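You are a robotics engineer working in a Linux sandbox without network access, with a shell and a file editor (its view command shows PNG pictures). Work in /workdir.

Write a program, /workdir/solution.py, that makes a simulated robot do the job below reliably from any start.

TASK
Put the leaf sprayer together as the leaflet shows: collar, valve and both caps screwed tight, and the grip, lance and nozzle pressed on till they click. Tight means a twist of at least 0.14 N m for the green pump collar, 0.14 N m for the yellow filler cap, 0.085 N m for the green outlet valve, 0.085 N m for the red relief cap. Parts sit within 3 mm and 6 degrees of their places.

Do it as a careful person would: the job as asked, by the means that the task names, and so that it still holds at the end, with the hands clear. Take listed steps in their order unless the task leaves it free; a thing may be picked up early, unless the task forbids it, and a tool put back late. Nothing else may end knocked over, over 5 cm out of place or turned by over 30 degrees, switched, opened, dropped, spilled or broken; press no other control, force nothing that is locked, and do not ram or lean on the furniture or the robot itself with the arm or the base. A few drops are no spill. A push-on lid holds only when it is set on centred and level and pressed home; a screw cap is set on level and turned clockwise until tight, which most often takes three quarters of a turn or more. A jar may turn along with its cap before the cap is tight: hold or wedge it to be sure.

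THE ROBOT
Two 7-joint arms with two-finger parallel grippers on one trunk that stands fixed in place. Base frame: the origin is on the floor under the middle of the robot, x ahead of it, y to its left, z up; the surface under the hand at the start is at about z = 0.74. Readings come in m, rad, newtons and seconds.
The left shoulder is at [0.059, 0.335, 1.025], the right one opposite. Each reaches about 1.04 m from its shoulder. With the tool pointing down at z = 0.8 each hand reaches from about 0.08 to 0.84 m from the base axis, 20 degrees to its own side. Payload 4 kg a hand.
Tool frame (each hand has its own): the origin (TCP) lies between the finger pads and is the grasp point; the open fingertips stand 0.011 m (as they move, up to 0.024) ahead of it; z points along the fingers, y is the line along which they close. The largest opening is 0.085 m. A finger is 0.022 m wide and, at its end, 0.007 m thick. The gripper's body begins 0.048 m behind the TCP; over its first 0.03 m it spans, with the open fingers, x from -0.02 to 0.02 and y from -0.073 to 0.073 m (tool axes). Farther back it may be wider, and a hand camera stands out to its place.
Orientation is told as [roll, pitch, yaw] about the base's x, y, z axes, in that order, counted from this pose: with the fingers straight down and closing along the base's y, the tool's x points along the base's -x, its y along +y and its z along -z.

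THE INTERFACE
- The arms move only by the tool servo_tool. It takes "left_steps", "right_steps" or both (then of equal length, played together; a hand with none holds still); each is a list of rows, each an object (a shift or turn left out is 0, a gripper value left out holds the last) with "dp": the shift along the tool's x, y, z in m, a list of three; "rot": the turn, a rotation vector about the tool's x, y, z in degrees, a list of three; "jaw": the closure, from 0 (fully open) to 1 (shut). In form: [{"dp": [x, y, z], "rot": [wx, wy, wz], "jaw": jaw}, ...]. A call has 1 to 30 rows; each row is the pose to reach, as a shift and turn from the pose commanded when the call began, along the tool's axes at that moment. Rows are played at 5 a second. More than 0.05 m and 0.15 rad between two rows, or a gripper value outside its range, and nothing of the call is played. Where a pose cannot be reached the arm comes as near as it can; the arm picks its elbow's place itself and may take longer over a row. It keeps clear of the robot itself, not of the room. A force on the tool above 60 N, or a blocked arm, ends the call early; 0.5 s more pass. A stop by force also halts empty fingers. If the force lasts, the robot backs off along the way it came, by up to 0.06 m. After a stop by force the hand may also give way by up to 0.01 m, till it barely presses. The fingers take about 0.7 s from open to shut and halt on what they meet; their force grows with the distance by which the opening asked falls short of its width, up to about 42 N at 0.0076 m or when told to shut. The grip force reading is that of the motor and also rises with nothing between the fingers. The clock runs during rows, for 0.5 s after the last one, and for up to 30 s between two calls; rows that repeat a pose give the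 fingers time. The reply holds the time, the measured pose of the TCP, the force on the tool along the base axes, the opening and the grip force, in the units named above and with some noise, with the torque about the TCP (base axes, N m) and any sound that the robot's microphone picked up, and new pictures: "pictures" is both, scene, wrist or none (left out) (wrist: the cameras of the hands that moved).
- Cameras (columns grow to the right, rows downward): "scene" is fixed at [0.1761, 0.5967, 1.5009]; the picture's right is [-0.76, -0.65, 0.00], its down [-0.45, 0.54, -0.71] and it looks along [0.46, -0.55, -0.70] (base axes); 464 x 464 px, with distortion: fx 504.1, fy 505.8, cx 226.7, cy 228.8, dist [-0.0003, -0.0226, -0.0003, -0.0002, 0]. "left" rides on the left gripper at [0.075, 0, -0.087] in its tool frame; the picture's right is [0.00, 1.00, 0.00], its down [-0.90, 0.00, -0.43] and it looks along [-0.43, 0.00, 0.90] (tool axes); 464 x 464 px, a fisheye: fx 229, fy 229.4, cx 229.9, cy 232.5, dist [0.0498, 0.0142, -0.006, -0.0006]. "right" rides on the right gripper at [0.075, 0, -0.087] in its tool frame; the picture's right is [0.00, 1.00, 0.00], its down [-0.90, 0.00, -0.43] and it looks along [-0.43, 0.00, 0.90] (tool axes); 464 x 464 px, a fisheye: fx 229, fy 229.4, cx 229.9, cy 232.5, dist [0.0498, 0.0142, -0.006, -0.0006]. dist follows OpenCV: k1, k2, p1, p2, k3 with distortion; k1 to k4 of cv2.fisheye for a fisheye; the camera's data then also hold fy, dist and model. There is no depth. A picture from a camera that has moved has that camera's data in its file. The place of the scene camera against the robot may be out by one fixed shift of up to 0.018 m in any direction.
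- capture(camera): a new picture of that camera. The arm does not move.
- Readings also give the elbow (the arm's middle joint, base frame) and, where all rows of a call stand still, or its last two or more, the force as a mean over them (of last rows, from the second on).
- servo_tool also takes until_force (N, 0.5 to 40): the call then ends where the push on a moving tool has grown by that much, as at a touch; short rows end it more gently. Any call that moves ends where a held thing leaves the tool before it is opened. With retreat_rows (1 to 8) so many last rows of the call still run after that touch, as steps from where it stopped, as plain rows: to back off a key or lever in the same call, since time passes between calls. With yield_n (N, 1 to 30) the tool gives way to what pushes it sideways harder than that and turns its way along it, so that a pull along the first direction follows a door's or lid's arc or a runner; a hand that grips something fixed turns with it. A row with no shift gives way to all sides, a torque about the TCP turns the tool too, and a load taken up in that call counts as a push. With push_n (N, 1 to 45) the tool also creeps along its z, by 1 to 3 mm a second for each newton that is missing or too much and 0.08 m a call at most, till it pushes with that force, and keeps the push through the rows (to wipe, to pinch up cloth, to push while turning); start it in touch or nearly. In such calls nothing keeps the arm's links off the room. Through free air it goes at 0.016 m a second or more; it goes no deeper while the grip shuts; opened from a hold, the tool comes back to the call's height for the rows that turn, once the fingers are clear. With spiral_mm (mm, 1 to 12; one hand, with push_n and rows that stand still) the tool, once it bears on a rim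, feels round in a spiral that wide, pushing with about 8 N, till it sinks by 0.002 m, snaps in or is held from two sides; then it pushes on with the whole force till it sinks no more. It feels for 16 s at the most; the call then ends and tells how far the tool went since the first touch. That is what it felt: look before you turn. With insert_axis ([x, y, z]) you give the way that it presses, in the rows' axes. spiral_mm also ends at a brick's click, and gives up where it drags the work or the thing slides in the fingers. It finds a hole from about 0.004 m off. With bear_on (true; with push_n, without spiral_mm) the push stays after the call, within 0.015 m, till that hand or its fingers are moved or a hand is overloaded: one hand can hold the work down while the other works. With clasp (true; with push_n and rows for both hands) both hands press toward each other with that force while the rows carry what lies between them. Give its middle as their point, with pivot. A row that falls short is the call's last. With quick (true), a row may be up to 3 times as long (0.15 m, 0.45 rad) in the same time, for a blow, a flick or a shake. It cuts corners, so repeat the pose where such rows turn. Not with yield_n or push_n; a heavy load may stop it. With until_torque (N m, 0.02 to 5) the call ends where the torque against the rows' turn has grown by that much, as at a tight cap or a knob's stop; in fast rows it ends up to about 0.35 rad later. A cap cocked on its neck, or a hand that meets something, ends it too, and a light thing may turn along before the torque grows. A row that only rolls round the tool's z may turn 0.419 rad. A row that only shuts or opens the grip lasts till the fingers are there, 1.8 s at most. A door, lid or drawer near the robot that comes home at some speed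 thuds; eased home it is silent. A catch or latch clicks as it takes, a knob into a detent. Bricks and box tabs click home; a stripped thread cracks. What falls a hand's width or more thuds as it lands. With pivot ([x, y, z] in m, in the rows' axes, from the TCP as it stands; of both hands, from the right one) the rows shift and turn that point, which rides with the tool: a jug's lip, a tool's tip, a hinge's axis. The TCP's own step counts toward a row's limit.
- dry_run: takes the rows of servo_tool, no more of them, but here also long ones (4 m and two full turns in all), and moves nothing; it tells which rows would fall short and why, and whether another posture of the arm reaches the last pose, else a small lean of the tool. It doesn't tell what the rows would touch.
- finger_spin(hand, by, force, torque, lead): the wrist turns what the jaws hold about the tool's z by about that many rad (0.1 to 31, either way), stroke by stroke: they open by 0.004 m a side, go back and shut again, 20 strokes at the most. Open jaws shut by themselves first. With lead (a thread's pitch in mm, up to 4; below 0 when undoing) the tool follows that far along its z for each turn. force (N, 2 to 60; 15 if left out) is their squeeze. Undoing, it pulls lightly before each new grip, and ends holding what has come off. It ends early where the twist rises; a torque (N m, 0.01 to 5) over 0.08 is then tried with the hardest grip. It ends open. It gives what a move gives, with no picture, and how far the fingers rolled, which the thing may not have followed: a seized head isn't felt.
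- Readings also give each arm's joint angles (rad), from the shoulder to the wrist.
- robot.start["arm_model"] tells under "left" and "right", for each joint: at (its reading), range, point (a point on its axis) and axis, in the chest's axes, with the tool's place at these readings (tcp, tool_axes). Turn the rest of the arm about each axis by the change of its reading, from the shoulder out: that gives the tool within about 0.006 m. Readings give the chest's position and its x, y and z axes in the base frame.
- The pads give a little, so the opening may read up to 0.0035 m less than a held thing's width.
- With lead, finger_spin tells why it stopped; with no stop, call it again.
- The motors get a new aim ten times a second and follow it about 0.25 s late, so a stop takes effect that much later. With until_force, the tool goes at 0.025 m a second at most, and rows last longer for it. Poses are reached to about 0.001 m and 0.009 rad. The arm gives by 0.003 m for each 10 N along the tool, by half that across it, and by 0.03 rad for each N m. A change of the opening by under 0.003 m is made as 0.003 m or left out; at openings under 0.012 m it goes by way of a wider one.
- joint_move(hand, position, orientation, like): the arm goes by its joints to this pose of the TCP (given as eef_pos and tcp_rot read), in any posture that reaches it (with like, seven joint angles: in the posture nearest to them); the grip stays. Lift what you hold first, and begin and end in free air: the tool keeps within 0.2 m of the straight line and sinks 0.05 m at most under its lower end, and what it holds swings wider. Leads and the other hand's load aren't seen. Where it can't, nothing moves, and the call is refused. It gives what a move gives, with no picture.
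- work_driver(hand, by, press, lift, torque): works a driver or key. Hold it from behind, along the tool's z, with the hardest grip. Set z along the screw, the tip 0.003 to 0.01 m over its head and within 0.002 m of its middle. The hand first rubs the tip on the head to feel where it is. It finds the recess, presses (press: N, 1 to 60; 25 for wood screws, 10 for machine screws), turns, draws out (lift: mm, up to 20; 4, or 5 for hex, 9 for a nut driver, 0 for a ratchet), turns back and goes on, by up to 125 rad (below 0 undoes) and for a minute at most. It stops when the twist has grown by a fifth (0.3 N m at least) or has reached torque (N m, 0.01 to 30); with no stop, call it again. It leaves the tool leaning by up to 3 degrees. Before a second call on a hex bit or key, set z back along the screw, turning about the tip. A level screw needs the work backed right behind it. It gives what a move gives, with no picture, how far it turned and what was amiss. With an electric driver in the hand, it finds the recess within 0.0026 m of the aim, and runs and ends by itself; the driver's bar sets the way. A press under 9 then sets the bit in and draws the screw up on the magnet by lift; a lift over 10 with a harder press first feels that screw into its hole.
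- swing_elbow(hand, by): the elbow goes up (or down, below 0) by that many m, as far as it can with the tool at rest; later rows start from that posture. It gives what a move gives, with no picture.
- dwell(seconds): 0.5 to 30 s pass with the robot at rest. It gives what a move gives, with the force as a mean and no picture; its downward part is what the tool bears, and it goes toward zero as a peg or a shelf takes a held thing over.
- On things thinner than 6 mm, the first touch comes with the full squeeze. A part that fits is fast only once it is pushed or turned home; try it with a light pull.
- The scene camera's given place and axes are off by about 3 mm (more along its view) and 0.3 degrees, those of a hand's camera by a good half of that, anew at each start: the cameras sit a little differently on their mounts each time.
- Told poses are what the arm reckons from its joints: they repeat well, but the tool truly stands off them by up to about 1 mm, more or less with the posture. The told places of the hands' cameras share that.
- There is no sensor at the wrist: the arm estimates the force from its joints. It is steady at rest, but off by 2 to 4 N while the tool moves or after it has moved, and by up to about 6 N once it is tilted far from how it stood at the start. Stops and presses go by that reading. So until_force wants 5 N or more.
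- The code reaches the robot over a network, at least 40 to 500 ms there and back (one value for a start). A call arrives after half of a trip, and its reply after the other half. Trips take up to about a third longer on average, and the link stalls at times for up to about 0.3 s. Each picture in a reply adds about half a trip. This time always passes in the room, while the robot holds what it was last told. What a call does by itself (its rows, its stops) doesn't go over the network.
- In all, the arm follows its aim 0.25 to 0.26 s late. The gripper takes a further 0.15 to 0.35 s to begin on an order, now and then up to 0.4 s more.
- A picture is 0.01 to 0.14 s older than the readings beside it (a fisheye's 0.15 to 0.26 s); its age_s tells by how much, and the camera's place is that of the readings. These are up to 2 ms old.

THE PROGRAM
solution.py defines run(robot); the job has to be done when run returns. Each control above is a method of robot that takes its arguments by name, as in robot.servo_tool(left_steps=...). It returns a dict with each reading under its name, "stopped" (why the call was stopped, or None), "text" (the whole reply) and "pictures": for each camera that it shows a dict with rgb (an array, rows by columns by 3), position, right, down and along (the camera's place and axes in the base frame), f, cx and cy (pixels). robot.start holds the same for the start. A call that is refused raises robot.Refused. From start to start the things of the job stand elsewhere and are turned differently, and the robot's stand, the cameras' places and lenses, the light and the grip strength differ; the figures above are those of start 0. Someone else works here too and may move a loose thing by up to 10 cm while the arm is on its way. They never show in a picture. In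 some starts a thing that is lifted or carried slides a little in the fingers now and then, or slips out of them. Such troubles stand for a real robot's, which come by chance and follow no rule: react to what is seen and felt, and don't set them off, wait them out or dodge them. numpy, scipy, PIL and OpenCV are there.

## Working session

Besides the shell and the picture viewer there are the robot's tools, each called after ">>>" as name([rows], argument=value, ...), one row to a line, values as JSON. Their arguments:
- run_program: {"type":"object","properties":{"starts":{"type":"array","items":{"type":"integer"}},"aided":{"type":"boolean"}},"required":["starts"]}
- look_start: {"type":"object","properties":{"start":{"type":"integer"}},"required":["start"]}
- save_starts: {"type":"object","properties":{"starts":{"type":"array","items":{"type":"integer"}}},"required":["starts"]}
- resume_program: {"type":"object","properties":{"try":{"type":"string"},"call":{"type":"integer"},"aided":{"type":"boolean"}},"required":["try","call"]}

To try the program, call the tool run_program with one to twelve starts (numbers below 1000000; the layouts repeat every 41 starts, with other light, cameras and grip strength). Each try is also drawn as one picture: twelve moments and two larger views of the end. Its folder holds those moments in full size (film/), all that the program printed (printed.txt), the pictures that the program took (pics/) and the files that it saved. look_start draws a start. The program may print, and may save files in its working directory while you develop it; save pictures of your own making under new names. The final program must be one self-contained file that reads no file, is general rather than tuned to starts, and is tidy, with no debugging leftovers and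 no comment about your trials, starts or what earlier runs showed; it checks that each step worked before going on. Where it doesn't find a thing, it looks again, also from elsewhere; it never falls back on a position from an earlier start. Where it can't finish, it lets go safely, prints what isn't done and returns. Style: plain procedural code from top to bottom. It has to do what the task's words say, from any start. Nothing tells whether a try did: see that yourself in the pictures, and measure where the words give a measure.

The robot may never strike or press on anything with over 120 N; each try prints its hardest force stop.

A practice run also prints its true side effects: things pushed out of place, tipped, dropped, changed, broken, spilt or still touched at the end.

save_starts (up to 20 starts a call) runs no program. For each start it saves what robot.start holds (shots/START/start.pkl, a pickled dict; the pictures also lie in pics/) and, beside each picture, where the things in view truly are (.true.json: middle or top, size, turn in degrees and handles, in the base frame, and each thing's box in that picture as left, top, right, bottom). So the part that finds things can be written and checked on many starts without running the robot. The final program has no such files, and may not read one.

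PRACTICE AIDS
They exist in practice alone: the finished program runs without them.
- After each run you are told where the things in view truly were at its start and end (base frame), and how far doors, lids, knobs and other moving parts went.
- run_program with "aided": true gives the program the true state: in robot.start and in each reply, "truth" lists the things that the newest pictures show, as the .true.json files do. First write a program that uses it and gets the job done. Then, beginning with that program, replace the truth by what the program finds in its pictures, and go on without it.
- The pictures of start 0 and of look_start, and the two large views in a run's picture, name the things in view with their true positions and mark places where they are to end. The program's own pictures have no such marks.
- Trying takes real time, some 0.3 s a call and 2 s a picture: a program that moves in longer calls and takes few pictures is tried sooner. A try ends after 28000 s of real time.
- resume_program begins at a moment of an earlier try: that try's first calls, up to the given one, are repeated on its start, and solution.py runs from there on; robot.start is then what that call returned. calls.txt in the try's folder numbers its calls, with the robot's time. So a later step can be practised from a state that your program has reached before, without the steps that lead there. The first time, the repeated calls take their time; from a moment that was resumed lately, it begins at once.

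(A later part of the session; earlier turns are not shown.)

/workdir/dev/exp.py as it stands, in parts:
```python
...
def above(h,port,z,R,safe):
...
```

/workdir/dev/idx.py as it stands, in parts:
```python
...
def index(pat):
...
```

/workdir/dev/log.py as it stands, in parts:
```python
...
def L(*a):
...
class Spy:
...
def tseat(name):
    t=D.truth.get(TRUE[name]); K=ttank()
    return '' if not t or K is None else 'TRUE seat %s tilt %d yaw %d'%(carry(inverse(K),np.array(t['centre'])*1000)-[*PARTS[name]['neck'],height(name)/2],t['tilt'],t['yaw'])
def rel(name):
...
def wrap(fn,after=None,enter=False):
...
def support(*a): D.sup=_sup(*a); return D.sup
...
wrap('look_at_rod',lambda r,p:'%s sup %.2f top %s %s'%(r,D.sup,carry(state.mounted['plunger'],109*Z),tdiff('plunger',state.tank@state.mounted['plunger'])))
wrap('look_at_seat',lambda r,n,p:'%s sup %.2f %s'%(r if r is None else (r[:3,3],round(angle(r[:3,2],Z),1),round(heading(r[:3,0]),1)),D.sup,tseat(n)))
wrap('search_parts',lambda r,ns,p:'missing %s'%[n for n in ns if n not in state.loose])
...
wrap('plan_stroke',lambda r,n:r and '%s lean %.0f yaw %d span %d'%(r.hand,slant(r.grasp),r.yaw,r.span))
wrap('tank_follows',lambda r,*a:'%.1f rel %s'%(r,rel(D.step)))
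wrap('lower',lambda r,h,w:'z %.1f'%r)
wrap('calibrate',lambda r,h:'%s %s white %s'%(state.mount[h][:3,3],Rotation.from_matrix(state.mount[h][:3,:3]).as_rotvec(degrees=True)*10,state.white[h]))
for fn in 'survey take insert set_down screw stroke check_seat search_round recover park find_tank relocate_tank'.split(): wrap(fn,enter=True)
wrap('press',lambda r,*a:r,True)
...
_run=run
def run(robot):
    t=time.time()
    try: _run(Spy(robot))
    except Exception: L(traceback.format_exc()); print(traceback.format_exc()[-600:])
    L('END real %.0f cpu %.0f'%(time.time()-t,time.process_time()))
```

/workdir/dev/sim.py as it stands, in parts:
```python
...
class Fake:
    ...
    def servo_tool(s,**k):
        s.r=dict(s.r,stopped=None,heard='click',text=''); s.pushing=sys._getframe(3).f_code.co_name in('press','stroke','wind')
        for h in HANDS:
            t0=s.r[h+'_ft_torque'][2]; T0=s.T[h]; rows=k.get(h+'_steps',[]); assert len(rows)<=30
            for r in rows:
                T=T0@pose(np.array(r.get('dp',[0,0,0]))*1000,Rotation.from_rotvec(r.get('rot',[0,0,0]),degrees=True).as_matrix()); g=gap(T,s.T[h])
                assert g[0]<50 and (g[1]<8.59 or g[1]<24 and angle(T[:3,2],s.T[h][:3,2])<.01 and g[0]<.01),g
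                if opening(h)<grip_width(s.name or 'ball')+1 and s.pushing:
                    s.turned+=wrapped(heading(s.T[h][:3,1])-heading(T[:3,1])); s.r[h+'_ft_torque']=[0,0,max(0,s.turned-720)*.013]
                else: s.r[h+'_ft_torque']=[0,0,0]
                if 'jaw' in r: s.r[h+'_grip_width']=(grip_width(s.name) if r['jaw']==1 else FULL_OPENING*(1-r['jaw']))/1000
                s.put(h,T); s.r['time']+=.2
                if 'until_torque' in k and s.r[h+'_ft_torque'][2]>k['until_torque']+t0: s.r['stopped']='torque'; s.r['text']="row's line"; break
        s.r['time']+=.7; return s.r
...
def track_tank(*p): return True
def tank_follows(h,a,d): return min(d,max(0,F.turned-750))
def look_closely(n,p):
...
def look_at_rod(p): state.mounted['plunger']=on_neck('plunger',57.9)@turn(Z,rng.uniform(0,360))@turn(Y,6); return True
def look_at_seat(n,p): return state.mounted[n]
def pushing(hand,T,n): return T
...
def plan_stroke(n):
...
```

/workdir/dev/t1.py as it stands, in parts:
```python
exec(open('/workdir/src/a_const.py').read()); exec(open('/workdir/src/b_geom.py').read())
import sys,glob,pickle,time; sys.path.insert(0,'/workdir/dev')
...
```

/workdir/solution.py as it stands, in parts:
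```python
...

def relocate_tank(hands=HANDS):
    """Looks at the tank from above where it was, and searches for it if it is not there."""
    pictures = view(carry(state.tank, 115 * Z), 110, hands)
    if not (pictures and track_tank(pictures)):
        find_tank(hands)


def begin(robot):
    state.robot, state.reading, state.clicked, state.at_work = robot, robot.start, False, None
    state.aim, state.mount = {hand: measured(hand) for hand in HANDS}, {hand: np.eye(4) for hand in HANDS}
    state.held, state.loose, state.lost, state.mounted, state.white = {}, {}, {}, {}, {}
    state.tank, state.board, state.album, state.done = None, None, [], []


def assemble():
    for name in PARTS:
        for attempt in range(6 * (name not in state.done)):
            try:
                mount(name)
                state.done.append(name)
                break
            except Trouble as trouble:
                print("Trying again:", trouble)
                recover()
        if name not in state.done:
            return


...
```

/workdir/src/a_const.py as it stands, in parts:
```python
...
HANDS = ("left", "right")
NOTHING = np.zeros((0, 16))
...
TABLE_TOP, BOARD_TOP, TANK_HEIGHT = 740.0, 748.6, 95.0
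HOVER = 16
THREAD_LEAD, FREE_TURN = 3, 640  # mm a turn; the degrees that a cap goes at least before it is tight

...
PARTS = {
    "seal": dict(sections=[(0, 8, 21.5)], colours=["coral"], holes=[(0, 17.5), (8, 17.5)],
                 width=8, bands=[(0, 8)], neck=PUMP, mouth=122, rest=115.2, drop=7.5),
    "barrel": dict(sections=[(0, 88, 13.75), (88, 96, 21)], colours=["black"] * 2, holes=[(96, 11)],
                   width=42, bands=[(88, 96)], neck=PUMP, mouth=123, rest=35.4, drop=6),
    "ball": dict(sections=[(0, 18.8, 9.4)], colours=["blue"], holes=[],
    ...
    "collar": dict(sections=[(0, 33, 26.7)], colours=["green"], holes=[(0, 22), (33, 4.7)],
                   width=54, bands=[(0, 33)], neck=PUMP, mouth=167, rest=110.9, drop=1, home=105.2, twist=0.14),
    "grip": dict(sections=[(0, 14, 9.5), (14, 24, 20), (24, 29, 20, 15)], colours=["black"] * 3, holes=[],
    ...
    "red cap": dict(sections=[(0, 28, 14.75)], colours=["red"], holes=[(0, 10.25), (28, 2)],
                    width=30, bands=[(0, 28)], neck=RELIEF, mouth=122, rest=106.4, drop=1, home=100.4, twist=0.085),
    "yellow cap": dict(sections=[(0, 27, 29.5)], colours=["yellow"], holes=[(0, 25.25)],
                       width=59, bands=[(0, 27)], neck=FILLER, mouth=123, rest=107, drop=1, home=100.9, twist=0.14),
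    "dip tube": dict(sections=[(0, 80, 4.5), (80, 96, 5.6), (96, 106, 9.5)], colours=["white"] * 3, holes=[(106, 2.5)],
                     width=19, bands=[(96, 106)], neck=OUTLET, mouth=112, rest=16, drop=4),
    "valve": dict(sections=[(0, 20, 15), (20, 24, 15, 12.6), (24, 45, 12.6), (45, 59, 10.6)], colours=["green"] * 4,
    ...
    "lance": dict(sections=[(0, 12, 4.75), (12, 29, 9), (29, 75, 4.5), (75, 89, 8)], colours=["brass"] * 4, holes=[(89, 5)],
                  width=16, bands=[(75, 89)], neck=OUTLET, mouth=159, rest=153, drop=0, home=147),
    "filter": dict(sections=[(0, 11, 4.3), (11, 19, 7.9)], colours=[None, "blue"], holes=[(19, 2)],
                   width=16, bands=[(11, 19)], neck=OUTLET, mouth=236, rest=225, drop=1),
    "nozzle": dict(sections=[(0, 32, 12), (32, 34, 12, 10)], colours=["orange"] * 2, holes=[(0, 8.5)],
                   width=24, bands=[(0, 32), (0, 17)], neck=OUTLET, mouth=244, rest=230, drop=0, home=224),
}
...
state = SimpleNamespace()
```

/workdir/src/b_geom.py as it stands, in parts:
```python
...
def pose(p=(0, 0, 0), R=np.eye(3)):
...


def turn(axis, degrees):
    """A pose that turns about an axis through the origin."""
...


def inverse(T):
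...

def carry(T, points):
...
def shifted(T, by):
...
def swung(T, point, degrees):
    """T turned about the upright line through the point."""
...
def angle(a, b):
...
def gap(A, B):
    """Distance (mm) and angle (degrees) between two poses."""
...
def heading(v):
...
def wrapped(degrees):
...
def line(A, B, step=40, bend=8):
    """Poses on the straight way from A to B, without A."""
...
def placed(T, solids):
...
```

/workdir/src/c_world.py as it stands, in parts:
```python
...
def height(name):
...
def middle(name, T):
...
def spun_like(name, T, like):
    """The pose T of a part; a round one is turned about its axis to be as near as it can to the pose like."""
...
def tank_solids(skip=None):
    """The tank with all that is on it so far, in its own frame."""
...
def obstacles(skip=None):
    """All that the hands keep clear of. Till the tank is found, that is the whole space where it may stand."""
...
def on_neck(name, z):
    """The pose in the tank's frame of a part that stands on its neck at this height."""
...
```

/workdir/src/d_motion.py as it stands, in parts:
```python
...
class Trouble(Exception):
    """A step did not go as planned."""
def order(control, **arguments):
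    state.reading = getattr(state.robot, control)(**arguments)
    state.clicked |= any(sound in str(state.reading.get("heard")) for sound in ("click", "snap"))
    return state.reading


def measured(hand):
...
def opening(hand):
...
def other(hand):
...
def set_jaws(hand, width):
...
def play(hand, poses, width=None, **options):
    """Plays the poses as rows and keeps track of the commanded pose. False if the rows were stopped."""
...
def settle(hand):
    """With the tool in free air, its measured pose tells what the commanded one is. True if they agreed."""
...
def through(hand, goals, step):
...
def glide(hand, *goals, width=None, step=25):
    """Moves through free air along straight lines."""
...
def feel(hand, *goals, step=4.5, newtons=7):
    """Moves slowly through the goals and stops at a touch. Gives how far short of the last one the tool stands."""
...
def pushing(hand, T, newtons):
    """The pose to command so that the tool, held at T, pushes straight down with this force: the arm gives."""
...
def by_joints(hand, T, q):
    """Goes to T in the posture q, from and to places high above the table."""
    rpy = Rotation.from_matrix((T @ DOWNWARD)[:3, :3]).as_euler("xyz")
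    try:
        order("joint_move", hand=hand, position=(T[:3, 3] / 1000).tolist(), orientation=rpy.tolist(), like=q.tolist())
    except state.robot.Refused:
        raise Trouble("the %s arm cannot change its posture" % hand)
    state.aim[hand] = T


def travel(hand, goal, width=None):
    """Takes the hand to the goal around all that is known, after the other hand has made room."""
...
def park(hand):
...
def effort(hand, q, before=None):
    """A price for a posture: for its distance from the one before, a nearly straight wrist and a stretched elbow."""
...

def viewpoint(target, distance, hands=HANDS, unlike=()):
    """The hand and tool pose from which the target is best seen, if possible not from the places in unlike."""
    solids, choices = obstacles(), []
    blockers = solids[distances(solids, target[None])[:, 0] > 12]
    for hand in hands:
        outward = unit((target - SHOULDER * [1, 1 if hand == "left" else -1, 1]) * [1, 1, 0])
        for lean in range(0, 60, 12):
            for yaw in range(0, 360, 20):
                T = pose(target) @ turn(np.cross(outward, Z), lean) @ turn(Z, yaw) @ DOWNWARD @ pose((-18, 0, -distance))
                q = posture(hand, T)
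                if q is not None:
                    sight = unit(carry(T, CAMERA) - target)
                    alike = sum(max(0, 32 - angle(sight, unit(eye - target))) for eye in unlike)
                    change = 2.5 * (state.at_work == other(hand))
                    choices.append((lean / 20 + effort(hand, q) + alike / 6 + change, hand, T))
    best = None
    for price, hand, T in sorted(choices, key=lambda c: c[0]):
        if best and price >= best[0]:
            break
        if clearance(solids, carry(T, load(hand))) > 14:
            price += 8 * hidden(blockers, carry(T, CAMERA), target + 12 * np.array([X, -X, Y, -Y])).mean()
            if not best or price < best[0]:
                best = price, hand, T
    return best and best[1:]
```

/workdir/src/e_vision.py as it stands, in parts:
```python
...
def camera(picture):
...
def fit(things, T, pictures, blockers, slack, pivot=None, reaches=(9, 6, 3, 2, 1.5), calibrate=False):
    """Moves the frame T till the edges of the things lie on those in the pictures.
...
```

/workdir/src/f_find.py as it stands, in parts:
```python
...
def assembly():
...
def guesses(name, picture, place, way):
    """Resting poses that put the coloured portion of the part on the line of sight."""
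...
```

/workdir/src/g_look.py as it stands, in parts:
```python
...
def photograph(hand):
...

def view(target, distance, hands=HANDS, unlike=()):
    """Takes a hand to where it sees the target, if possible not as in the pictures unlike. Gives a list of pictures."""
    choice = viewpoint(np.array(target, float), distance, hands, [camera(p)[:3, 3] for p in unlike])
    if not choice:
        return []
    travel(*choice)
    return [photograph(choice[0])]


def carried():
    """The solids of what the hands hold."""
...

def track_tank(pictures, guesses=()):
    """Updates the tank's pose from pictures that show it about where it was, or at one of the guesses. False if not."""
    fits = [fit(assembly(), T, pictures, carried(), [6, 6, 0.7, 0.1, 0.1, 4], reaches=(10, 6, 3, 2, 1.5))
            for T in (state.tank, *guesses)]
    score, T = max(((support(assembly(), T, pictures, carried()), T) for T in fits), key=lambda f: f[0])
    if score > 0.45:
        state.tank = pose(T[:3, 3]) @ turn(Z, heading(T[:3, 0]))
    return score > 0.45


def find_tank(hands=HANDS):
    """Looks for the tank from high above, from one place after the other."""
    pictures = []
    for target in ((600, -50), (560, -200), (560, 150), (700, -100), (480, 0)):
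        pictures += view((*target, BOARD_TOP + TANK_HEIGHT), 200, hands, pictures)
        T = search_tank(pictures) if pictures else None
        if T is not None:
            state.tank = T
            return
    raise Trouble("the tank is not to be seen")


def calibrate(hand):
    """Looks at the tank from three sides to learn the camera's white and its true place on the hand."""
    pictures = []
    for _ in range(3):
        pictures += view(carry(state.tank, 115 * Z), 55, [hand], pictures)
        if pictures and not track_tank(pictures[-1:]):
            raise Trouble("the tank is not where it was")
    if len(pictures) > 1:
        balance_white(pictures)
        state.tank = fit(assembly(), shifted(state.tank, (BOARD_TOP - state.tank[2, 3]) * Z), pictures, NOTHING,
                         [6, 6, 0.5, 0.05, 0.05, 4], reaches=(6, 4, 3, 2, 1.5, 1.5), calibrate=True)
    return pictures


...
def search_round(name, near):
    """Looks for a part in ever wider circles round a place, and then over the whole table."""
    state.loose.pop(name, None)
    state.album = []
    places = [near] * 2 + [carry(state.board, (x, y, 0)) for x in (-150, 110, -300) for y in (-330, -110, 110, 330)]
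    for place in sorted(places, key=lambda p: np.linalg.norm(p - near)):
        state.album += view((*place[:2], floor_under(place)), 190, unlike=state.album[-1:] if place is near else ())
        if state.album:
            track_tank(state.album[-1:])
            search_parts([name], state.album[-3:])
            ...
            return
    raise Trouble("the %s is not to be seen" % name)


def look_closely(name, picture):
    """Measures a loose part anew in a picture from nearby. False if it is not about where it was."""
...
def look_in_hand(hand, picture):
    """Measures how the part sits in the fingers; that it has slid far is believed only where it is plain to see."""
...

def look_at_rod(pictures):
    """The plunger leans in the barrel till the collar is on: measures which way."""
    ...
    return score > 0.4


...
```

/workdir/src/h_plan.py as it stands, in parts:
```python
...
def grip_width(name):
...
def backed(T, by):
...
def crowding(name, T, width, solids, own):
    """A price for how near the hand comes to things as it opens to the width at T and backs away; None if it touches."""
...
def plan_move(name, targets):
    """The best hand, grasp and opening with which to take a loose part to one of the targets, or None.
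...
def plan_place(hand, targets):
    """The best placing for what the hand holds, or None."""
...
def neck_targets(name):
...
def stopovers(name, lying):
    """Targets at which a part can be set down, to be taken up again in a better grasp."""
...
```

```bash
cd /workdir && cp -r src /tmp/src_018 && python - <<'E'
import re
def sub(path,old,new,n=1):
    s=open(path).read(); assert s.count(old)>=1,(path,old); open(path,'w').write(s.replace(old,new) if n==0 else s.replace(old,new,n))
A='src/a_const.py'
sub(A,'THREAD_LEAD, FREE_TURN = 3, 640  # mm a turn; the degrees that a cap goes at least before it is tight',
 'THREAD_LEAD, FREE_TURN = 3, 700  # mm a turn; the degrees that a cap goes before it begins to bind\nTANK_WEIGHT, TANK_HOLD = 3, 0.018  # N; the twist in N m that friction holds the tank against, for each N on it')
sub(A,'holes=[(96, 11)]','holes=[(96, 11.8)]')
sub(A,'mouth=112, rest=16, drop=4','mouth=112, rest=15.4, drop=4')
sub(A,'mouth=122, rest=106.4, drop=1, home=100.4, twist=0.085),\n    "lance"','mouth=122, rest=105.9, drop=1, home=99.9, twist=0.085),\n    "lance"')
sub(A,'mouth=159, rest=153, drop=0, home=147','mouth=159, rest=147.9, drop=0, home=146.9')
sub(A,'mouth=236, rest=225, drop=1','mouth=236, rest=224.9, drop=1')
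sub(A,'mouth=244, rest=230, drop=0, home=224','mouth=244, rest=230.6, drop=0, home=225')
sub(A,'rest=110.9, drop=1, home=105.2','rest=110.9, drop=1, home=104.9')
D='src/d_motion.py'
sub(D,'''    state.reading = getattr(state.robot, control)(**arguments)
''','''    try:
        state.reading = getattr(state.robot, control)(**arguments)
    except state.robot.Refused as refusal:
        raise Trouble("the robot refused a move (%s)" % refusal)
''')
sub(D,'''    try:
        order("joint_move", hand=hand, position=(T[:3, 3] / 1000).tolist(), orientation=rpy.tolist(), like=q.tolist())
    except state.robot.Refused:
        raise Trouble("the %s arm cannot change its posture" % hand)
''','''    order("joint_move", hand=hand, position=(T[:3, 3] / 1000).tolist(), orientation=rpy.tolist(), like=q.tolist())
''')
sub(D,'''def viewpoint(target, distance, hands=HANDS, unlike=()):
    """The hand and tool pose from which the target is best seen, if possible not from the places in unlike."""''',
'''def viewpoint(target, distance, hands, unlike, slope):
    """The hand and tool pose from which the target is best seen.

    If possible that is not from the places in unlike, and at least slope degrees away from straight above.
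    """''')
sub(D,'''                    choices.append((lean / 20 + effort(hand, q) + alike / 6 + change, hand, T))''',
'''                    steep = max(0, slope - angle(sight, Z))
                    choices.append((lean / 20 + effort(hand, q) + (alike + steep) / 6 + change, hand, T))''')
G='src/g_look.py'
sub(G,'def view(target, distance, hands=HANDS, unlike=()):','def view(target, distance, hands=HANDS, unlike=(), slope=0):')
sub(G,'[camera(p)[:3, 3] for p in unlike])','[camera(p)[:3, 3] for p in unlike], slope)')
s=open(G).read()
a,b=s.index('def track_tank'),s.index('def find_tank')
s=s[:a]+'''def track_tank(picture, guesses=()):
    """Updates the tank's pose from a picture that shows it about where it was, or at one of the guesses. False if not.

    A view from the side tells the distance badly, so there the tank is taken to stand still unless it plainly does not.
    """
    things, held = assembly(), carried()
    starts = [shifted(T, (BOARD_TOP - T[2, 3]) * Z) for T in (state.tank, *guesses)]
    fits = [fit(things, T, [picture], held, [6, 6, 0.7, 0.1, 0.1, 4], reaches=(10, 6, 3, 2, 1.5)) for T in starts]
    score, T = max(((support(things, T, [picture], held), T) for T in fits), key=lambda f: f[0])
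    if angle(camera(picture)[:3, 2], -Z) > 55:
        still = fit(things, starts[0], [picture], held, [0.2, 0.2, 0.7, 0.05, 0.05, 0.2], reaches=(3, 2, 1.5))
        if support(things, still, [picture], held) > score - 0.15:
            T = still
    if score > 0.45:
        state.tank = pose(T[:3, 3]) @ turn(Z, heading(T[:3, 0]))
    return score > 0.45


'''+s[b:]
s=s.replace('track_tank(pictures[-1:])','track_tank(pictures[-1])').replace('track_tank(state.album[-1:])','track_tank(state.album[-1])')
a=s.index('def look_at_rod')
s=s[:a]+'''def relocate_tank(hands=HANDS):
    """Looks at the tank from above where it was, and searches for it if it is not there."""
    pictures = view(carry(state.tank, 115 * Z), 110, hands)
    if not (pictures and track_tank(pictures[0])):
        find_tank(hands)


def look_at_rod(pictures):
    """The plunger leans in the barrel till the collar is on: measures which way. False if it is not there."""
    things, foot = {"plunger": np.eye(4)}, state.tank @ on_neck("plunger", PARTS["plunger"]["rest"]) @ pose(5 * Z)
    blockers = placed(state.tank, tank_solids("plunger"))
    leans = [(way, lean) for lean in (0.5, 2, 3.5, 5, 6.5, 8) for way in np.linspace(0, 360, int(4 * lean), endpoint=False)]
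    poses = [foot @ turn(Z, way) @ turn(Y, lean) @ pose(-5 * Z) for way, lean in leans]
    poses = sorted(poses, key=lambda T: -support(things, T, pictures, blockers))[:5]
    poses = [fit(things, T, pictures, blockers, [0.4, 0.4, 1, 2, 2, 0.1], foot, (3, 2, 1.5)) for T in poses]
    score, T = max(((support(things, T, pictures, blockers), T) for T in poses), key=lambda f: f[0])
    state.mounted["plunger"] = inverse(state.tank) @ T
    return score > 0.4


def look_at_seat(name, pictures):
    """Whether the pictures show a part sitting on its neck, level and low enough."""
    things, blockers = {name: np.eye(4)}, placed(state.tank, tank_solids(name))
    seat = state.tank @ state.mounted[name]
    T = fit(things, seat, pictures, blockers, [0.5, 0.5, 4, 1.5, 1.5, 10], seat @ pose(height(name) / 2 * Z))
    return support(things, T, pictures, blockers) > 0.38 and -7 < T[2, 3] - seat[2, 3] < 4.5 and angle(T[:3, 2], Z) < 12
'''
open(G,'w').write(s)
E
cat > src/i_steps.py <<'E'


# ---------------------------------------------------------------- handling the parts

def holds(hand, name):
    """Whether the fingers stand as far apart as the part is wide."""
    return -4.2 < opening(hand) - grip_width(name) < 1.8


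def let_go(hand, extra=8):
    """Opens the fingers a little and backs away."""
    state.held.pop(hand, None)
    set_jaws(hand, opening(hand) + extra)
    glide(hand, backed(state.aim[hand], 45), step=20)


def take(name, plan):
    """Measures a loose part from nearby, grips it and lifts it."""
    hand, before = plan.hand, state.loose[name]
    travel(hand, backed(before @ plan.grasp, 45), plan.width)
    if not look_closely(name, photograph(hand)):
        search_round(name, middle(name, before))
        raise Trouble("the %s was not where it had been" % name)
    tool = state.loose[name] @ plan.grasp
    far, bent = gap(before @ plan.grasp, tool)
    if far > 8 or bent > 10 or crowding(name, tool, plan.width, obstacles(name), NOTHING) is None:
        raise Trouble("the %s lies otherwise than it seemed" % name)
    if feel(hand, backed(tool, 36), tool) > 2.5:
        glide(hand, backed(tool, 45))
        raise Trouble("the fingers met something on their way to the %s" % name)
    set_jaws(hand, 0)
    if not holds(hand, name):
        let_go(hand, max(plan.width - opening(hand), 8))
        raise Trouble("the fingers missed the %s" % name)
    state.held[hand] = name, inverse(plan.grasp)
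    del state.loose[name]
    glide(hand, shifted(state.aim[hand], 35 * Z), step=15)


def check_hold(hand):
    """Looks how the part sits in the fingers. Gives the picture."""
    picture, name = photograph(hand), state.held[hand][0]
    if not holds(hand, name):
        raise Trouble("the %s has slipped" % name)
    look_in_hand(hand, picture)
    return picture


def tool_for(hand, T):
    """The tool's pose that brings the held part to T; a round part may keep its turn about its axis."""
    name, H = state.held[hand]
    return spun_like(name, T, state.aim[hand] @ H) @ inverse(H)


def bring(hand, targets):
    """Carries the held part to above the best of the targets. Gives the part's pose at that, and a picture."""
    name = state.held[hand][0]
    for attempt in range(3):
        place = plan_place(hand, targets)
        if place is None:
            raise Trouble("the %s cannot be set down in this grasp" % name)
        before = state.held[hand][1]
        travel(hand, shifted(place.tool, place.target.rise * Z))
        picture = check_hold(hand)
        far, bent = gap(inverse(before), inverse(state.held[hand][1]))
        if far < 2.5 and bent < 4:
            break
    return place.target.pose @ turn(Z, place.spin), picture


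def set_down(hand, targets):
    """Puts the held part down at one of the targets and looks how it has come to rest."""
    name = state.held[hand][0]
    target = bring(hand, targets)[0]
    feel(hand, tool_for(hand, shifted(target, -Z)), step=2.5)
    state.loose[name] = measured(hand) @ state.held[hand][1]
    let_go(hand)
    state.album = []
    if not look_closely(name, photograph(hand)):
        search_round(name, middle(name, state.loose[name]))


def put_away(hand):
    """Frees a hand after a mishap: what is still between its fingers is lowered onto a clear spot till it touches."""
    name = state.held[hand][0]
    try:
        place = opening(hand) > 2 and (plan_place(hand, stopovers(name, False)) or plan_place(hand, stopovers(name, True)))
        if place:
            travel(hand, shifted(place.tool, 40 * Z))
            feel(hand, shifted(place.tool, -Z))
    finally:
        state.lost[name] = middle(name, measured(hand) @ state.held[hand][1])
        let_go(hand)


def fetch(name):
    """Takes a part in a grasp that suits its place, setting it down on the way where that is needed. Gives the hand."""
    for attempt in range(3):
        if name not in state.loose:
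            search_round(name, state.lost.get(name, carry(state.board, -150 * X)))
        plan = plan_move(name, neck_targets(name))
        if plan:
            take(name, plan)
            return plan.hand
        for targets in (stopovers(name, False), stopovers(name, True)):
            plan = plan_move(name, targets)
            if plan:
                break
        else:
            state.lost[name] = middle(name, state.loose.pop(name))
            raise Trouble("no hand can take the %s" % name)
        take(name, plan)
        set_down(plan.hand, targets)
    raise Trouble("no grasp suits the %s" % name)


# ---------------------------------------------------------------- setting the parts on

def held_height(hand):
    """The height above the tank's bottom of the held part's lower end."""
    return (inverse(state.tank) @ measured(hand) @ state.held[hand][1])[2, 3]


def way_in(name):
    """The poses through which a part goes onto its neck, in the tank's frame. The collar first meets the leaning rod."""
    part = PARTS[name]
    low = part["rest"] + (part["drop"] if name == "ball" else -6)
    if name != "collar":
        return [on_neck(name, z) for z in (part["mouth"] + 3, max(part["mouth"] - 5, low), low)]
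    rod = carry(state.mounted["plunger"], height("plunger") * Z)
    aside = (rod - on_neck(name, 0)[:3, 3]) * [1, 1, 0]
    return [shifted(on_neck(name, z), share * aside)
            for z, share in ((part["mouth"] + 3, 1), (rod[2] - 24, 1), (rod[2] - 32, 1), (rod[2] - 33, 0), (low, 0))]


def lower(hand, way, offset):
    """Lowers the held part along what is left of the way till it meets something: slowly where it enters."""
    poses, before = [], state.aim[hand]
    for T in way:
        if T[2, 3] < held_height(hand):
            tool = shifted(tool_for(hand, state.tank @ T), offset)
            poses, before = poses + line(before, tool, 2 if poses and gap(before, tool)[0] < 16 else 4.5), tool
    play(hand, poses, until_force=7)
    return held_height(hand)


def feel_for_hole(hand):
    """Bears lightly on a rim and goes round in a widening spiral. Gives the shift at which the part sank, or None."""
    touch, along = measured(hand), np.sqrt(np.arange(28) / 27)[:, None]
    spiral = 3.2 * along * (np.cos(15 * along) * X + np.sin(15 * along) * Y)
    for shifts in np.split(spiral, 7):
        play(hand, [pushing(hand, shifted(touch, by), 6) for by in shifts])
        if measured(hand)[2, 3] < touch[2, 3] - 2.5:
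            return shifts[-2]
    play(hand, [touch])
    return None


def insert(hand, name):
    """Sets the held part on its neck, and feels by how deep it goes whether it is in."""
    part, state.clicked = PARTS[name], False
    lowest, highest = part["rest"] - 4.5, part["rest"] + max(part["drop"], 1) + 2
    for attempt in range(3):
        if not track_tank(bring(hand, neck_targets(name))[1]):
            relocate_tank([hand])
            bring(hand, neck_targets(name))
        offset = 0 * X
        for rim in range(3):
            depth = lower(hand, way_in(name), offset)
            if state.clicked or lowest < depth < highest:
                return
            shift = feel_for_hole(hand) if depth > lowest and rim < 2 else None
            if shift is None:
                break
            offset = offset + shift
        glide(hand, shifted(state.aim[hand], max(part["mouth"] + 8 - held_height(hand), 5) * Z))
    if name == "plunger" and depth < lowest:
        take_back("ball")
    raise Trouble("the %s does not come to its seat" % name)


def press(hand):
    """Pushes straight down from where the tool stands, harder and harder till a click is heard, and eases off again."""
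    start = measured(hand)
    for newtons in (16, 26, 36):
        if not state.clicked:
            way = line(state.aim[hand], pushing(hand, measured(hand), newtons), 3)
            play(hand, way + way[-1:] * 2)
    here = shifted(start, (measured(hand)[2, 3] - start[2, 3]) * Z)
    play(hand, line(state.aim[hand], here, 6) + [here])
    return state.clicked


def take_back(name):
    """Notes that a part is not on its neck after all."""
    state.lost[name] = middle(name, state.tank @ state.mounted.pop(name))
    state.done.discard(name)


def sits(name, pictures):
    """Looks whether a part sits on its neck: in the pictures, and then from the side where they leave a doubt."""
    place = carry(state.tank @ state.mounted[name], (height(name) - 8) * Z)
    for attempt in range(3):
        if attempt or not pictures:
            pictures = pictures + view(place, 55, unlike=pictures, slope=45)
        if pictures and not track_tank(pictures[-1]) and attempt:
            relocate_tank()
            place, pictures = carry(state.tank @ state.mounted[name], (height(name) - 8) * Z), []
        if len(pictures) > 1 and look_at_rod(pictures) if name == "plunger" else pictures and look_at_seat(name, pictures):
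            return True
    return False


def check_seat(name, pictures=()):
    """A part that was felt to go in, but is not seen on its neck and is found lying about, counts as loose again."""
    if name == "ball" or sits(name, list(pictures) * (name != "plunger")):
        return
    seat = state.mounted[name]
    take_back(name)
    try:
        search_round(name, state.lost[name])
    except Trouble:
        state.mounted[name] = seat
        return
    raise Trouble("the %s does not sit right" % name)


# ---------------------------------------------------------------- screwing

def wind(hand, tool, axis, degrees, newtons):
    """Bears down on the gripped cap and turns it clockwise. Gives the tool's new pose."""
    goal = pushing(hand, tool, newtons)
    if gap(goal, state.aim[hand])[0] > 2:
        play(hand, line(state.aim[hand], goal, 5) + [goal])
    way = [shifted(swung(tool, axis, -by), -by / 360 * THREAD_LEAD * Z)
           for by in np.linspace(0, degrees, int(np.ceil(degrees / 8)) + 1)[1:]]
    if not play(hand, [pushing(hand, T, newtons) for T in way + way[-1:]]):
        raise Trouble("the hand was stopped as it turned")
    return way[-1]


def tank_follows(hand, axis, degrees):
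    """By how many degrees the tank has turned along with a cap."""
    before = state.tank
    if not track_tank(photograph(hand), [swung(before, axis, -by) for by in np.arange(min(degrees, 8), degrees + 1, 8)]):
        raise Trouble("the tank is not where it was")
    return wrapped(heading(before[:3, 0]) - heading(state.tank[:3, 0]))


def stroke(name, plan, tool):
    """Grips the cap and turns it as far as the hand goes. True if it is tight then.

    The hand bears down meanwhile, so that friction holds the tank against twice the twist that is asked for.
    The cap is tight where the tank, so held, begins to turn along; that is watched for in small steps.
    """
    part, hand, axis, left = PARTS[name], plan.hand, (tool @ inverse(plan.grasp))[:3, 3], plan.span
    set_jaws(hand, 0)
    try:
        if not holds(hand, name):
            raise Trouble("the fingers missed the %s" % name)
        while left >= 4:
            degrees = min(left, np.clip(FREE_TURN - state.turned[name], 4, 110))
            tool = wind(hand, tool, axis, degrees, 2 * part["twist"] / TANK_HOLD - TANK_WEIGHT)
            followed = tank_follows(hand, axis, degrees)
            state.turned[name] += degrees - followed
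            state.mounted[name][2, 3] = max(part["rest"] - state.turned[name] / 360 * THREAD_LEAD, part["home"])
            if followed > 0.55 * degrees and left < plan.span:
                return True
            left -= degrees
        return False
    finally:
        play(hand, line(state.aim[hand], tool, 6) + [tool])
        set_jaws(hand, grip_width(name) + 9)
        settle(hand)


def screw(name):
    """Turns a cap clockwise, stroke by stroke, till it is tight."""
    plan = plan_stroke(name)
    if plan is None:
        raise Trouble("no hand can turn the %s" % name)
    hand = plan.hand

    def first_pose():
        return state.tank @ on_neck(name, state.mounted[name][2, 3]) @ turn(Z, plan.yaw) @ plan.grasp

    travel(hand, backed(first_pose(), 40), grip_width(name) + 9)
    for count in range(1000 // plan.span + 1):
        expected = first_pose()
        if not track_tank(photograph(hand)) or gap(expected, first_pose())[0] > (3.5 if count else 8):
            raise Trouble("the tank is not where it was")
        tool = first_pose()
        if feel(hand, *[backed(tool, 32)][count:], tool) > 2.5:
            raise Trouble("the fingers met something on their way to the %s" % name)
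        tight, end = stroke(name, plan, tool), state.aim[hand]
        if tight:
            glide(hand, backed(end, 40))
            return
        axis, back = (end @ inverse(plan.grasp))[:3, 3], (heading(tool[:3, 1]) - heading(end[:3, 1])) % 360
        way = [swung(end, axis, by) for by in np.linspace(0, back, int(back / 8.2) + 2)[1:]]
        play(hand, way + way[-1:])
        settle(hand)
    raise Trouble("the %s does not get tight" % name)


# ---------------------------------------------------------------- the job

def is_pressed(name):
    return "home" in PARTS[name] and "twist" not in PARTS[name]


def mount(name):
    """One step of the leaflet."""
    part = PARTS[name]
    if name not in state.mounted:
        hand = fetch(name)
        insert(hand, name)
        if is_pressed(name) and not press(hand):
            raise Trouble("the %s does not click" % name)
        state.mounted[name], state.turned[name] = on_neck(name, part["home" if is_pressed(name) else "rest"]), 0
        if name == "collar":
            state.mounted["plunger"] = on_neck("plunger", PARTS["plunger"]["rest"])
        let_go(hand)
        picture = photograph(hand)
        if is_pressed(name) or name == "ball":
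            track_tank(picture)
        else:
            check_seat(name, [picture])
    if "twist" in part:
        screw(name)


def recover(name):
    """After a step has gone wrong: frees the hands, and looks at the tank and at the loose part that lies under this one."""
    for hand in list(state.held):
        put_away(hand)
    relocate_tank()
    below = [n for n in state.mounted if PARTS[n]["neck"] == PARTS[name]["neck"]]
    if below and "home" not in PARTS[below[-1]]:
        check_seat(below[-1])


def begin(robot):
    state.robot, state.reading, state.clicked, state.at_work = robot, robot.start, False, None
    state.aim, state.mount = {hand: measured(hand) for hand in HANDS}, {hand: np.eye(4) for hand in HANDS}
    state.held, state.loose, state.lost, state.mounted, state.turned, state.white = {}, {}, {}, {}, {}, {}
    state.tank, state.board, state.album, state.done = None, None, [], set()


def to_do():
    return [name for name in PARTS if name not in state.done]


def attempt(step, *arguments):
    """Runs a step, and tells whether it went through."""
    try:
        step(*arguments)
    except Trouble as trouble:
        print("Trouble:", trouble)
        return False
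    return True


def run(robot):
    begin(robot)
    if attempt(survey) or attempt(survey):
        tries = dict.fromkeys(PARTS, 0)
        while to_do() and tries[to_do()[0]] < 7:
            name = to_do()[0]
            tries[name] += 1
            if attempt(mount, name):
                state.done.add(name)
            else:
                attempt(recover, name)
    for hand in HANDS:
        attempt(park, hand)
    print("Not done: " + ", ".join(to_do()) if to_do() else "The sprayer is put together.")
E
```

```text
(no output)
```

```bash
cd /workdir && python - <<'E'
def sub(path,old,new):
    s=open(path).read(); assert s.count(old)==1,(path,old,s.count(old)); open(path,'w').write(s.replace(old,new))
def between(path,a,b,new):
    s=open(path).read(); i=s.index(a); j=s.index(b,i) if b else len(s); open(path,'w').write(s[:i]+new+s[j:])
I='src/i_steps.py'; G='src/g_look.py'
between(I,'def take_back','# ---------------------------------------------------------------- screwing','''def take_back(name):
    """Notes that a part is not on its neck after all."""
    state.lost[name] = middle(name, state.tank @ state.mounted.pop(name))


def sits(name, picture):
    """Looks whether a part sits on its neck: in the picture, and then from the side where that leaves a doubt."""
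    pictures = [picture if track_tank(picture) else relocate_tank()]
    top = carry(state.tank @ state.mounted[name], (height(name) - 8) * Z)
    for look in range(3):
        if look:
            pictures += view(top, 55, unlike=pictures, slope=45)
        if name == "ball" or name != "plunger" and look_at_seat(name, pictures):
            return True
    return name == "plunger" and look_at_rod(pictures[-2:])


def check_seat(name, picture):
    """A part that was felt to go in, but is not seen on its neck and is found lying about, counts as loose again."""
    if sits(name, picture):
        return
    seat = state.mounted[name]
    take_back(name)
    if search_round(name, state.lost[name]):
        raise Trouble("the %s does not sit right" % name)
    state.mounted[name] = seat


''')
sub(I,'''        play(hand, line(state.aim[hand], tool, 6) + [tool])
        set_jaws''','''        ease_off(hand)
        set_jaws''')
between(I,'def press(hand)','def take_back','''def ease_off(hand):
    """Takes the push off a tool that bears on something."""
    way = line(state.aim[hand], measured(hand), 6)
    play(hand, way + way[-1:])


def press(hand):
    """Pushes straight down from where the tool stands, harder and harder till a click is heard."""
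    for newtons in (16, 26, 36):
        if not state.clicked:
            way = line(state.aim[hand], pushing(hand, measured(hand), newtons), 3)
            play(hand, way + way[-1:] * 2)
    ease_off(hand)
    return state.clicked


''')
sub(I,'''        tight, end = stroke(name, plan, tool), state.aim[hand]
        if tight:
            glide(hand, backed(end, 40))
            return
''','''        if stroke(name, plan, tool):
            state.tight.add(name)
            glide(hand, backed(state.aim[hand], 40))
            return
        end = state.aim[hand]
''')
sub(I,'''        picture = photograph(hand)
        if is_pressed(name) or name == "ball":
            track_tank(picture)
        else:
            check_seat(name, [picture])
''','''        if not is_pressed(name):
            check_seat(name, photograph(hand))
''')
sub(I,'''    relocate_tank()
    below =''','''    picture = relocate_tank()
    below =''')
sub(I,'check_seat(below[-1])','check_seat(below[-1], picture)')
sub(I,'state.album, state.done = None','state.album, state.tight = None')
sub(I,'return [name for name in PARTS if name not in state.done]','return [name for name, part in PARTS.items() if name not in (state.tight if "twist" in part else state.mounted)]')
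sub(I,'''            if attempt(mount, name):
                state.done.add(name)
            else:
                attempt(recover, name)''','''            if not attempt(mount, name):
                attempt(recover, name)''')
sub(I,'''        if name not in state.loose:
            search_round(name, state.lost.get(name, carry(state.board, -150 * X)))
''','''        if name not in state.loose and not search_round(name, state.lost.get(name, carry(state.board, -150 * X))):
            raise Trouble("the %s is not to be seen" % name)
''')
sub(G,'''    """Looks for a part in ever wider circles round a place, and then over the whole table."""
    state.loose.pop(name, None)
    state.album = []''','''    """Looks for a part in ever wider circles round a place, and then over the whole table. True if it is found."""
    state.loose.pop(name, None)
    state.album, state.lost[name] = [], near''')
sub(G,'''            return
    raise Trouble("the %s is not to be seen" % name)''','''            return True
    return False''')
sub(G,'''    """Looks for the tank from high above, from one place after the other."""''','''    """Looks for the tank from high above, from one place after the other. Gives the last picture."""''')
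sub(G,'''            state.tank = T
            return
''','''            state.tank = T
            return pictures[-1]
''')
between(G,'def relocate_tank','def look_at_rod','''def relocate_tank(hands=HANDS):
    """Looks at the tank from above where it was, and searches for it if it is not there. Gives a picture of it."""
    pictures = view(carry(state.tank, 115 * Z), 110, hands)
    return pictures[0] if pictures and track_tank(pictures[0]) else find_tank(hands)


''')
Lg='dev/log.py'
sub(Lg,"wrap('look_at_seat',lambda r,n,p:'%s sup %.2f %s'%(r if r is None else (r[:3,3],round(angle(r[:3,2],Z),1),round(heading(r[:3,0]),1)),D.sup,tseat(n)))",
"""_fit=fit
def fit(*a,**k): D.fit=_fit(*a,**k); return D.fit
wrap('look_at_seat',lambda r,n,p:'%s %s tilt %.1f sup %.2f %s'%(r,(inverse(state.tank@state.mounted[n])@D.fit)[:3,3],angle(D.fit[:3,2],Z),D.sup,tseat(n)))
wrap('feel_for_hole',lambda r,h:r,True)""")
sub(Lg,"'TRUE seat %s tilt %d yaw %d'%(carry(inverse(K),np.array(t['centre'])*1000)-[*PARTS[name]['neck'],height(name)/2],t['tilt'],t['yaw'])","'TRUE seat %s tilt %d relyaw %d'%(carry(inverse(K),np.array(t['centre'])*1000)-[*PARTS[name]['neck'],height(name)/2],t['tilt'],rel(name)[0])")
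sub(Lg,"wrap('lower',lambda r,h,w:'z %.1f'%r)","wrap('lower',lambda r,*a:'z %.1f'%r)")
sub(Lg,"'%.1f rel %s'%(r,rel(D.step))","'%.1f turned %.0f rel %s'%(r,state.turned[D.step]+a[2],rel(D.step))")
sub(Lg,"recover park","recover put_away park")
sub(Lg,"""    try: _run(Spy(robot))
""","""    try:
        _run(Spy(robot))
        if D.truth:
            seen={}; ps=[]
            for k in range(3): ps+=view(carry(state.tank,150*Z),170,unlike=ps,slope=35); seen.update(D.truth)
            D.truth=seen
            for n in state.mounted: L('FINAL',n,tseat(n))
            L('FINAL tank',rel('tank' if 0 else 'collar'))
            for h in HANDS: park(h)
""")
S='dev/sim.py'
sub(S,"def tank_follows(h,a,d): return min(d,max(0,F.turned-750))","def tank_follows(h,a,d): return min(d,max(0,F.turned-720))")
sub(S,"def look_at_seat(n,p): return state.mounted[n]","def look_at_seat(n,p): return True")
sub(S,"assert len(rows)<=30","assert len(rows)<=30; zc=PARTS[s.name]['rest'] if 'until_force' in k and sys._getframe(3).f_code.co_name=='lower' and h in state.held else None")
sub(S,"                if 'until_torque' in k and","                if zc is not None and (inverse(state.tank)@T@state.held[h][1])[2,3]<zc+1: s.r['stopped']='force'; break\n                if 'until_torque' in k and")
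sub(S,"s.r=dict(s.r,stopped=None,heard='click',text=''); s.pushing=sys._getframe(3).f_code.co_name in('press','stroke','wind')","s.pushing=sys._getframe(3).f_code.co_name in('press','stroke','wind','lower'); s.r=dict(s.r,stopped=None,heard='click' if sys._getframe(3).f_code.co_name=='press' else None,text='')")
sub(S,"if opening(h)<grip_width(s.name or 'ball')+1 and s.pushing:","if opening(h)<grip_width(s.name or 'ball')+1 and s.pushing and h not in state.held:")
E
(python dev/sim.py 0 7 12 > /tmp/s1.txt 2>&1 &  python dev/sim.py 9 18 33 > /tmp/s2.txt 2>&1; wait); cat /tmp/s1.txt /tmp/s2.txt | cut -c1-400
```

```text
== start 0
The sprayer is put together.
  tank [660.  -99.5] cpu 23 sim 664 jm 0 ['c:(0, 310)', 'grip lean 34', 'r:(0, 100)', 'y:(0, 310)', 'v:(8, 160)']
== start 7
The sprayer is put together.
  tank [710.  -49.5] cpu 23 sim 704 jm 0 ['seal HIT -3.4', 'c:(16, 120)', 'r:(0, 100)', 'y:(0, 320)', 'v:(16, 90)', 'stage nozzle']
== start 12
The sprayer is put together.
  tank [660.  -99.5] cpu 19 sim 665 jm 0 ['c:(0, 310)', 'strainer lean 56', 'r:(0, 100)', 'y:(0, 310)', 'v:(8, 160)']
== start 9
The sprayer is put together.
  tank [610.    0.5] cpu 48 sim 680 jm 0 ['None LIMIT [-0.01  0.22  0.    1.52  0.    1.4   3.15] 538', 'barrel lean 80', 'c:(0, 310)', 'red cap lean 56', 'r:(0, 100)', 'y:(0, 310)', 'v:(0, 320)', 'stage nozzle']
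== start 18
The sprayer is put together.
  tank [610.  -49.5] cpu 48 sim 678 jm 0 ['None LIMIT [0.07 0.22 0.   1.46 0.   1.46 3.07] 552', 'seal HIT -3.1', 'c:(0, 320)', 'r:(0, 100)', 'y:(0, 320)', 'v:(0, 310)', 'filter lean 135', 'stage filter', 'filter lean 90', 'stage nozzle']
== start 33
The sprayer is put together.
  tank [ 660.  -149.5] cpu 35 sim 686 jm 0 ['seal HIT -3.4', 'c:(0, 320)', 'stage grip', 'red cap lean 56', 'r:(0, 100)', 'y:(0, 320)', 'v:(0, 310)', 'lance lean 34', 'stage nozzle']
```

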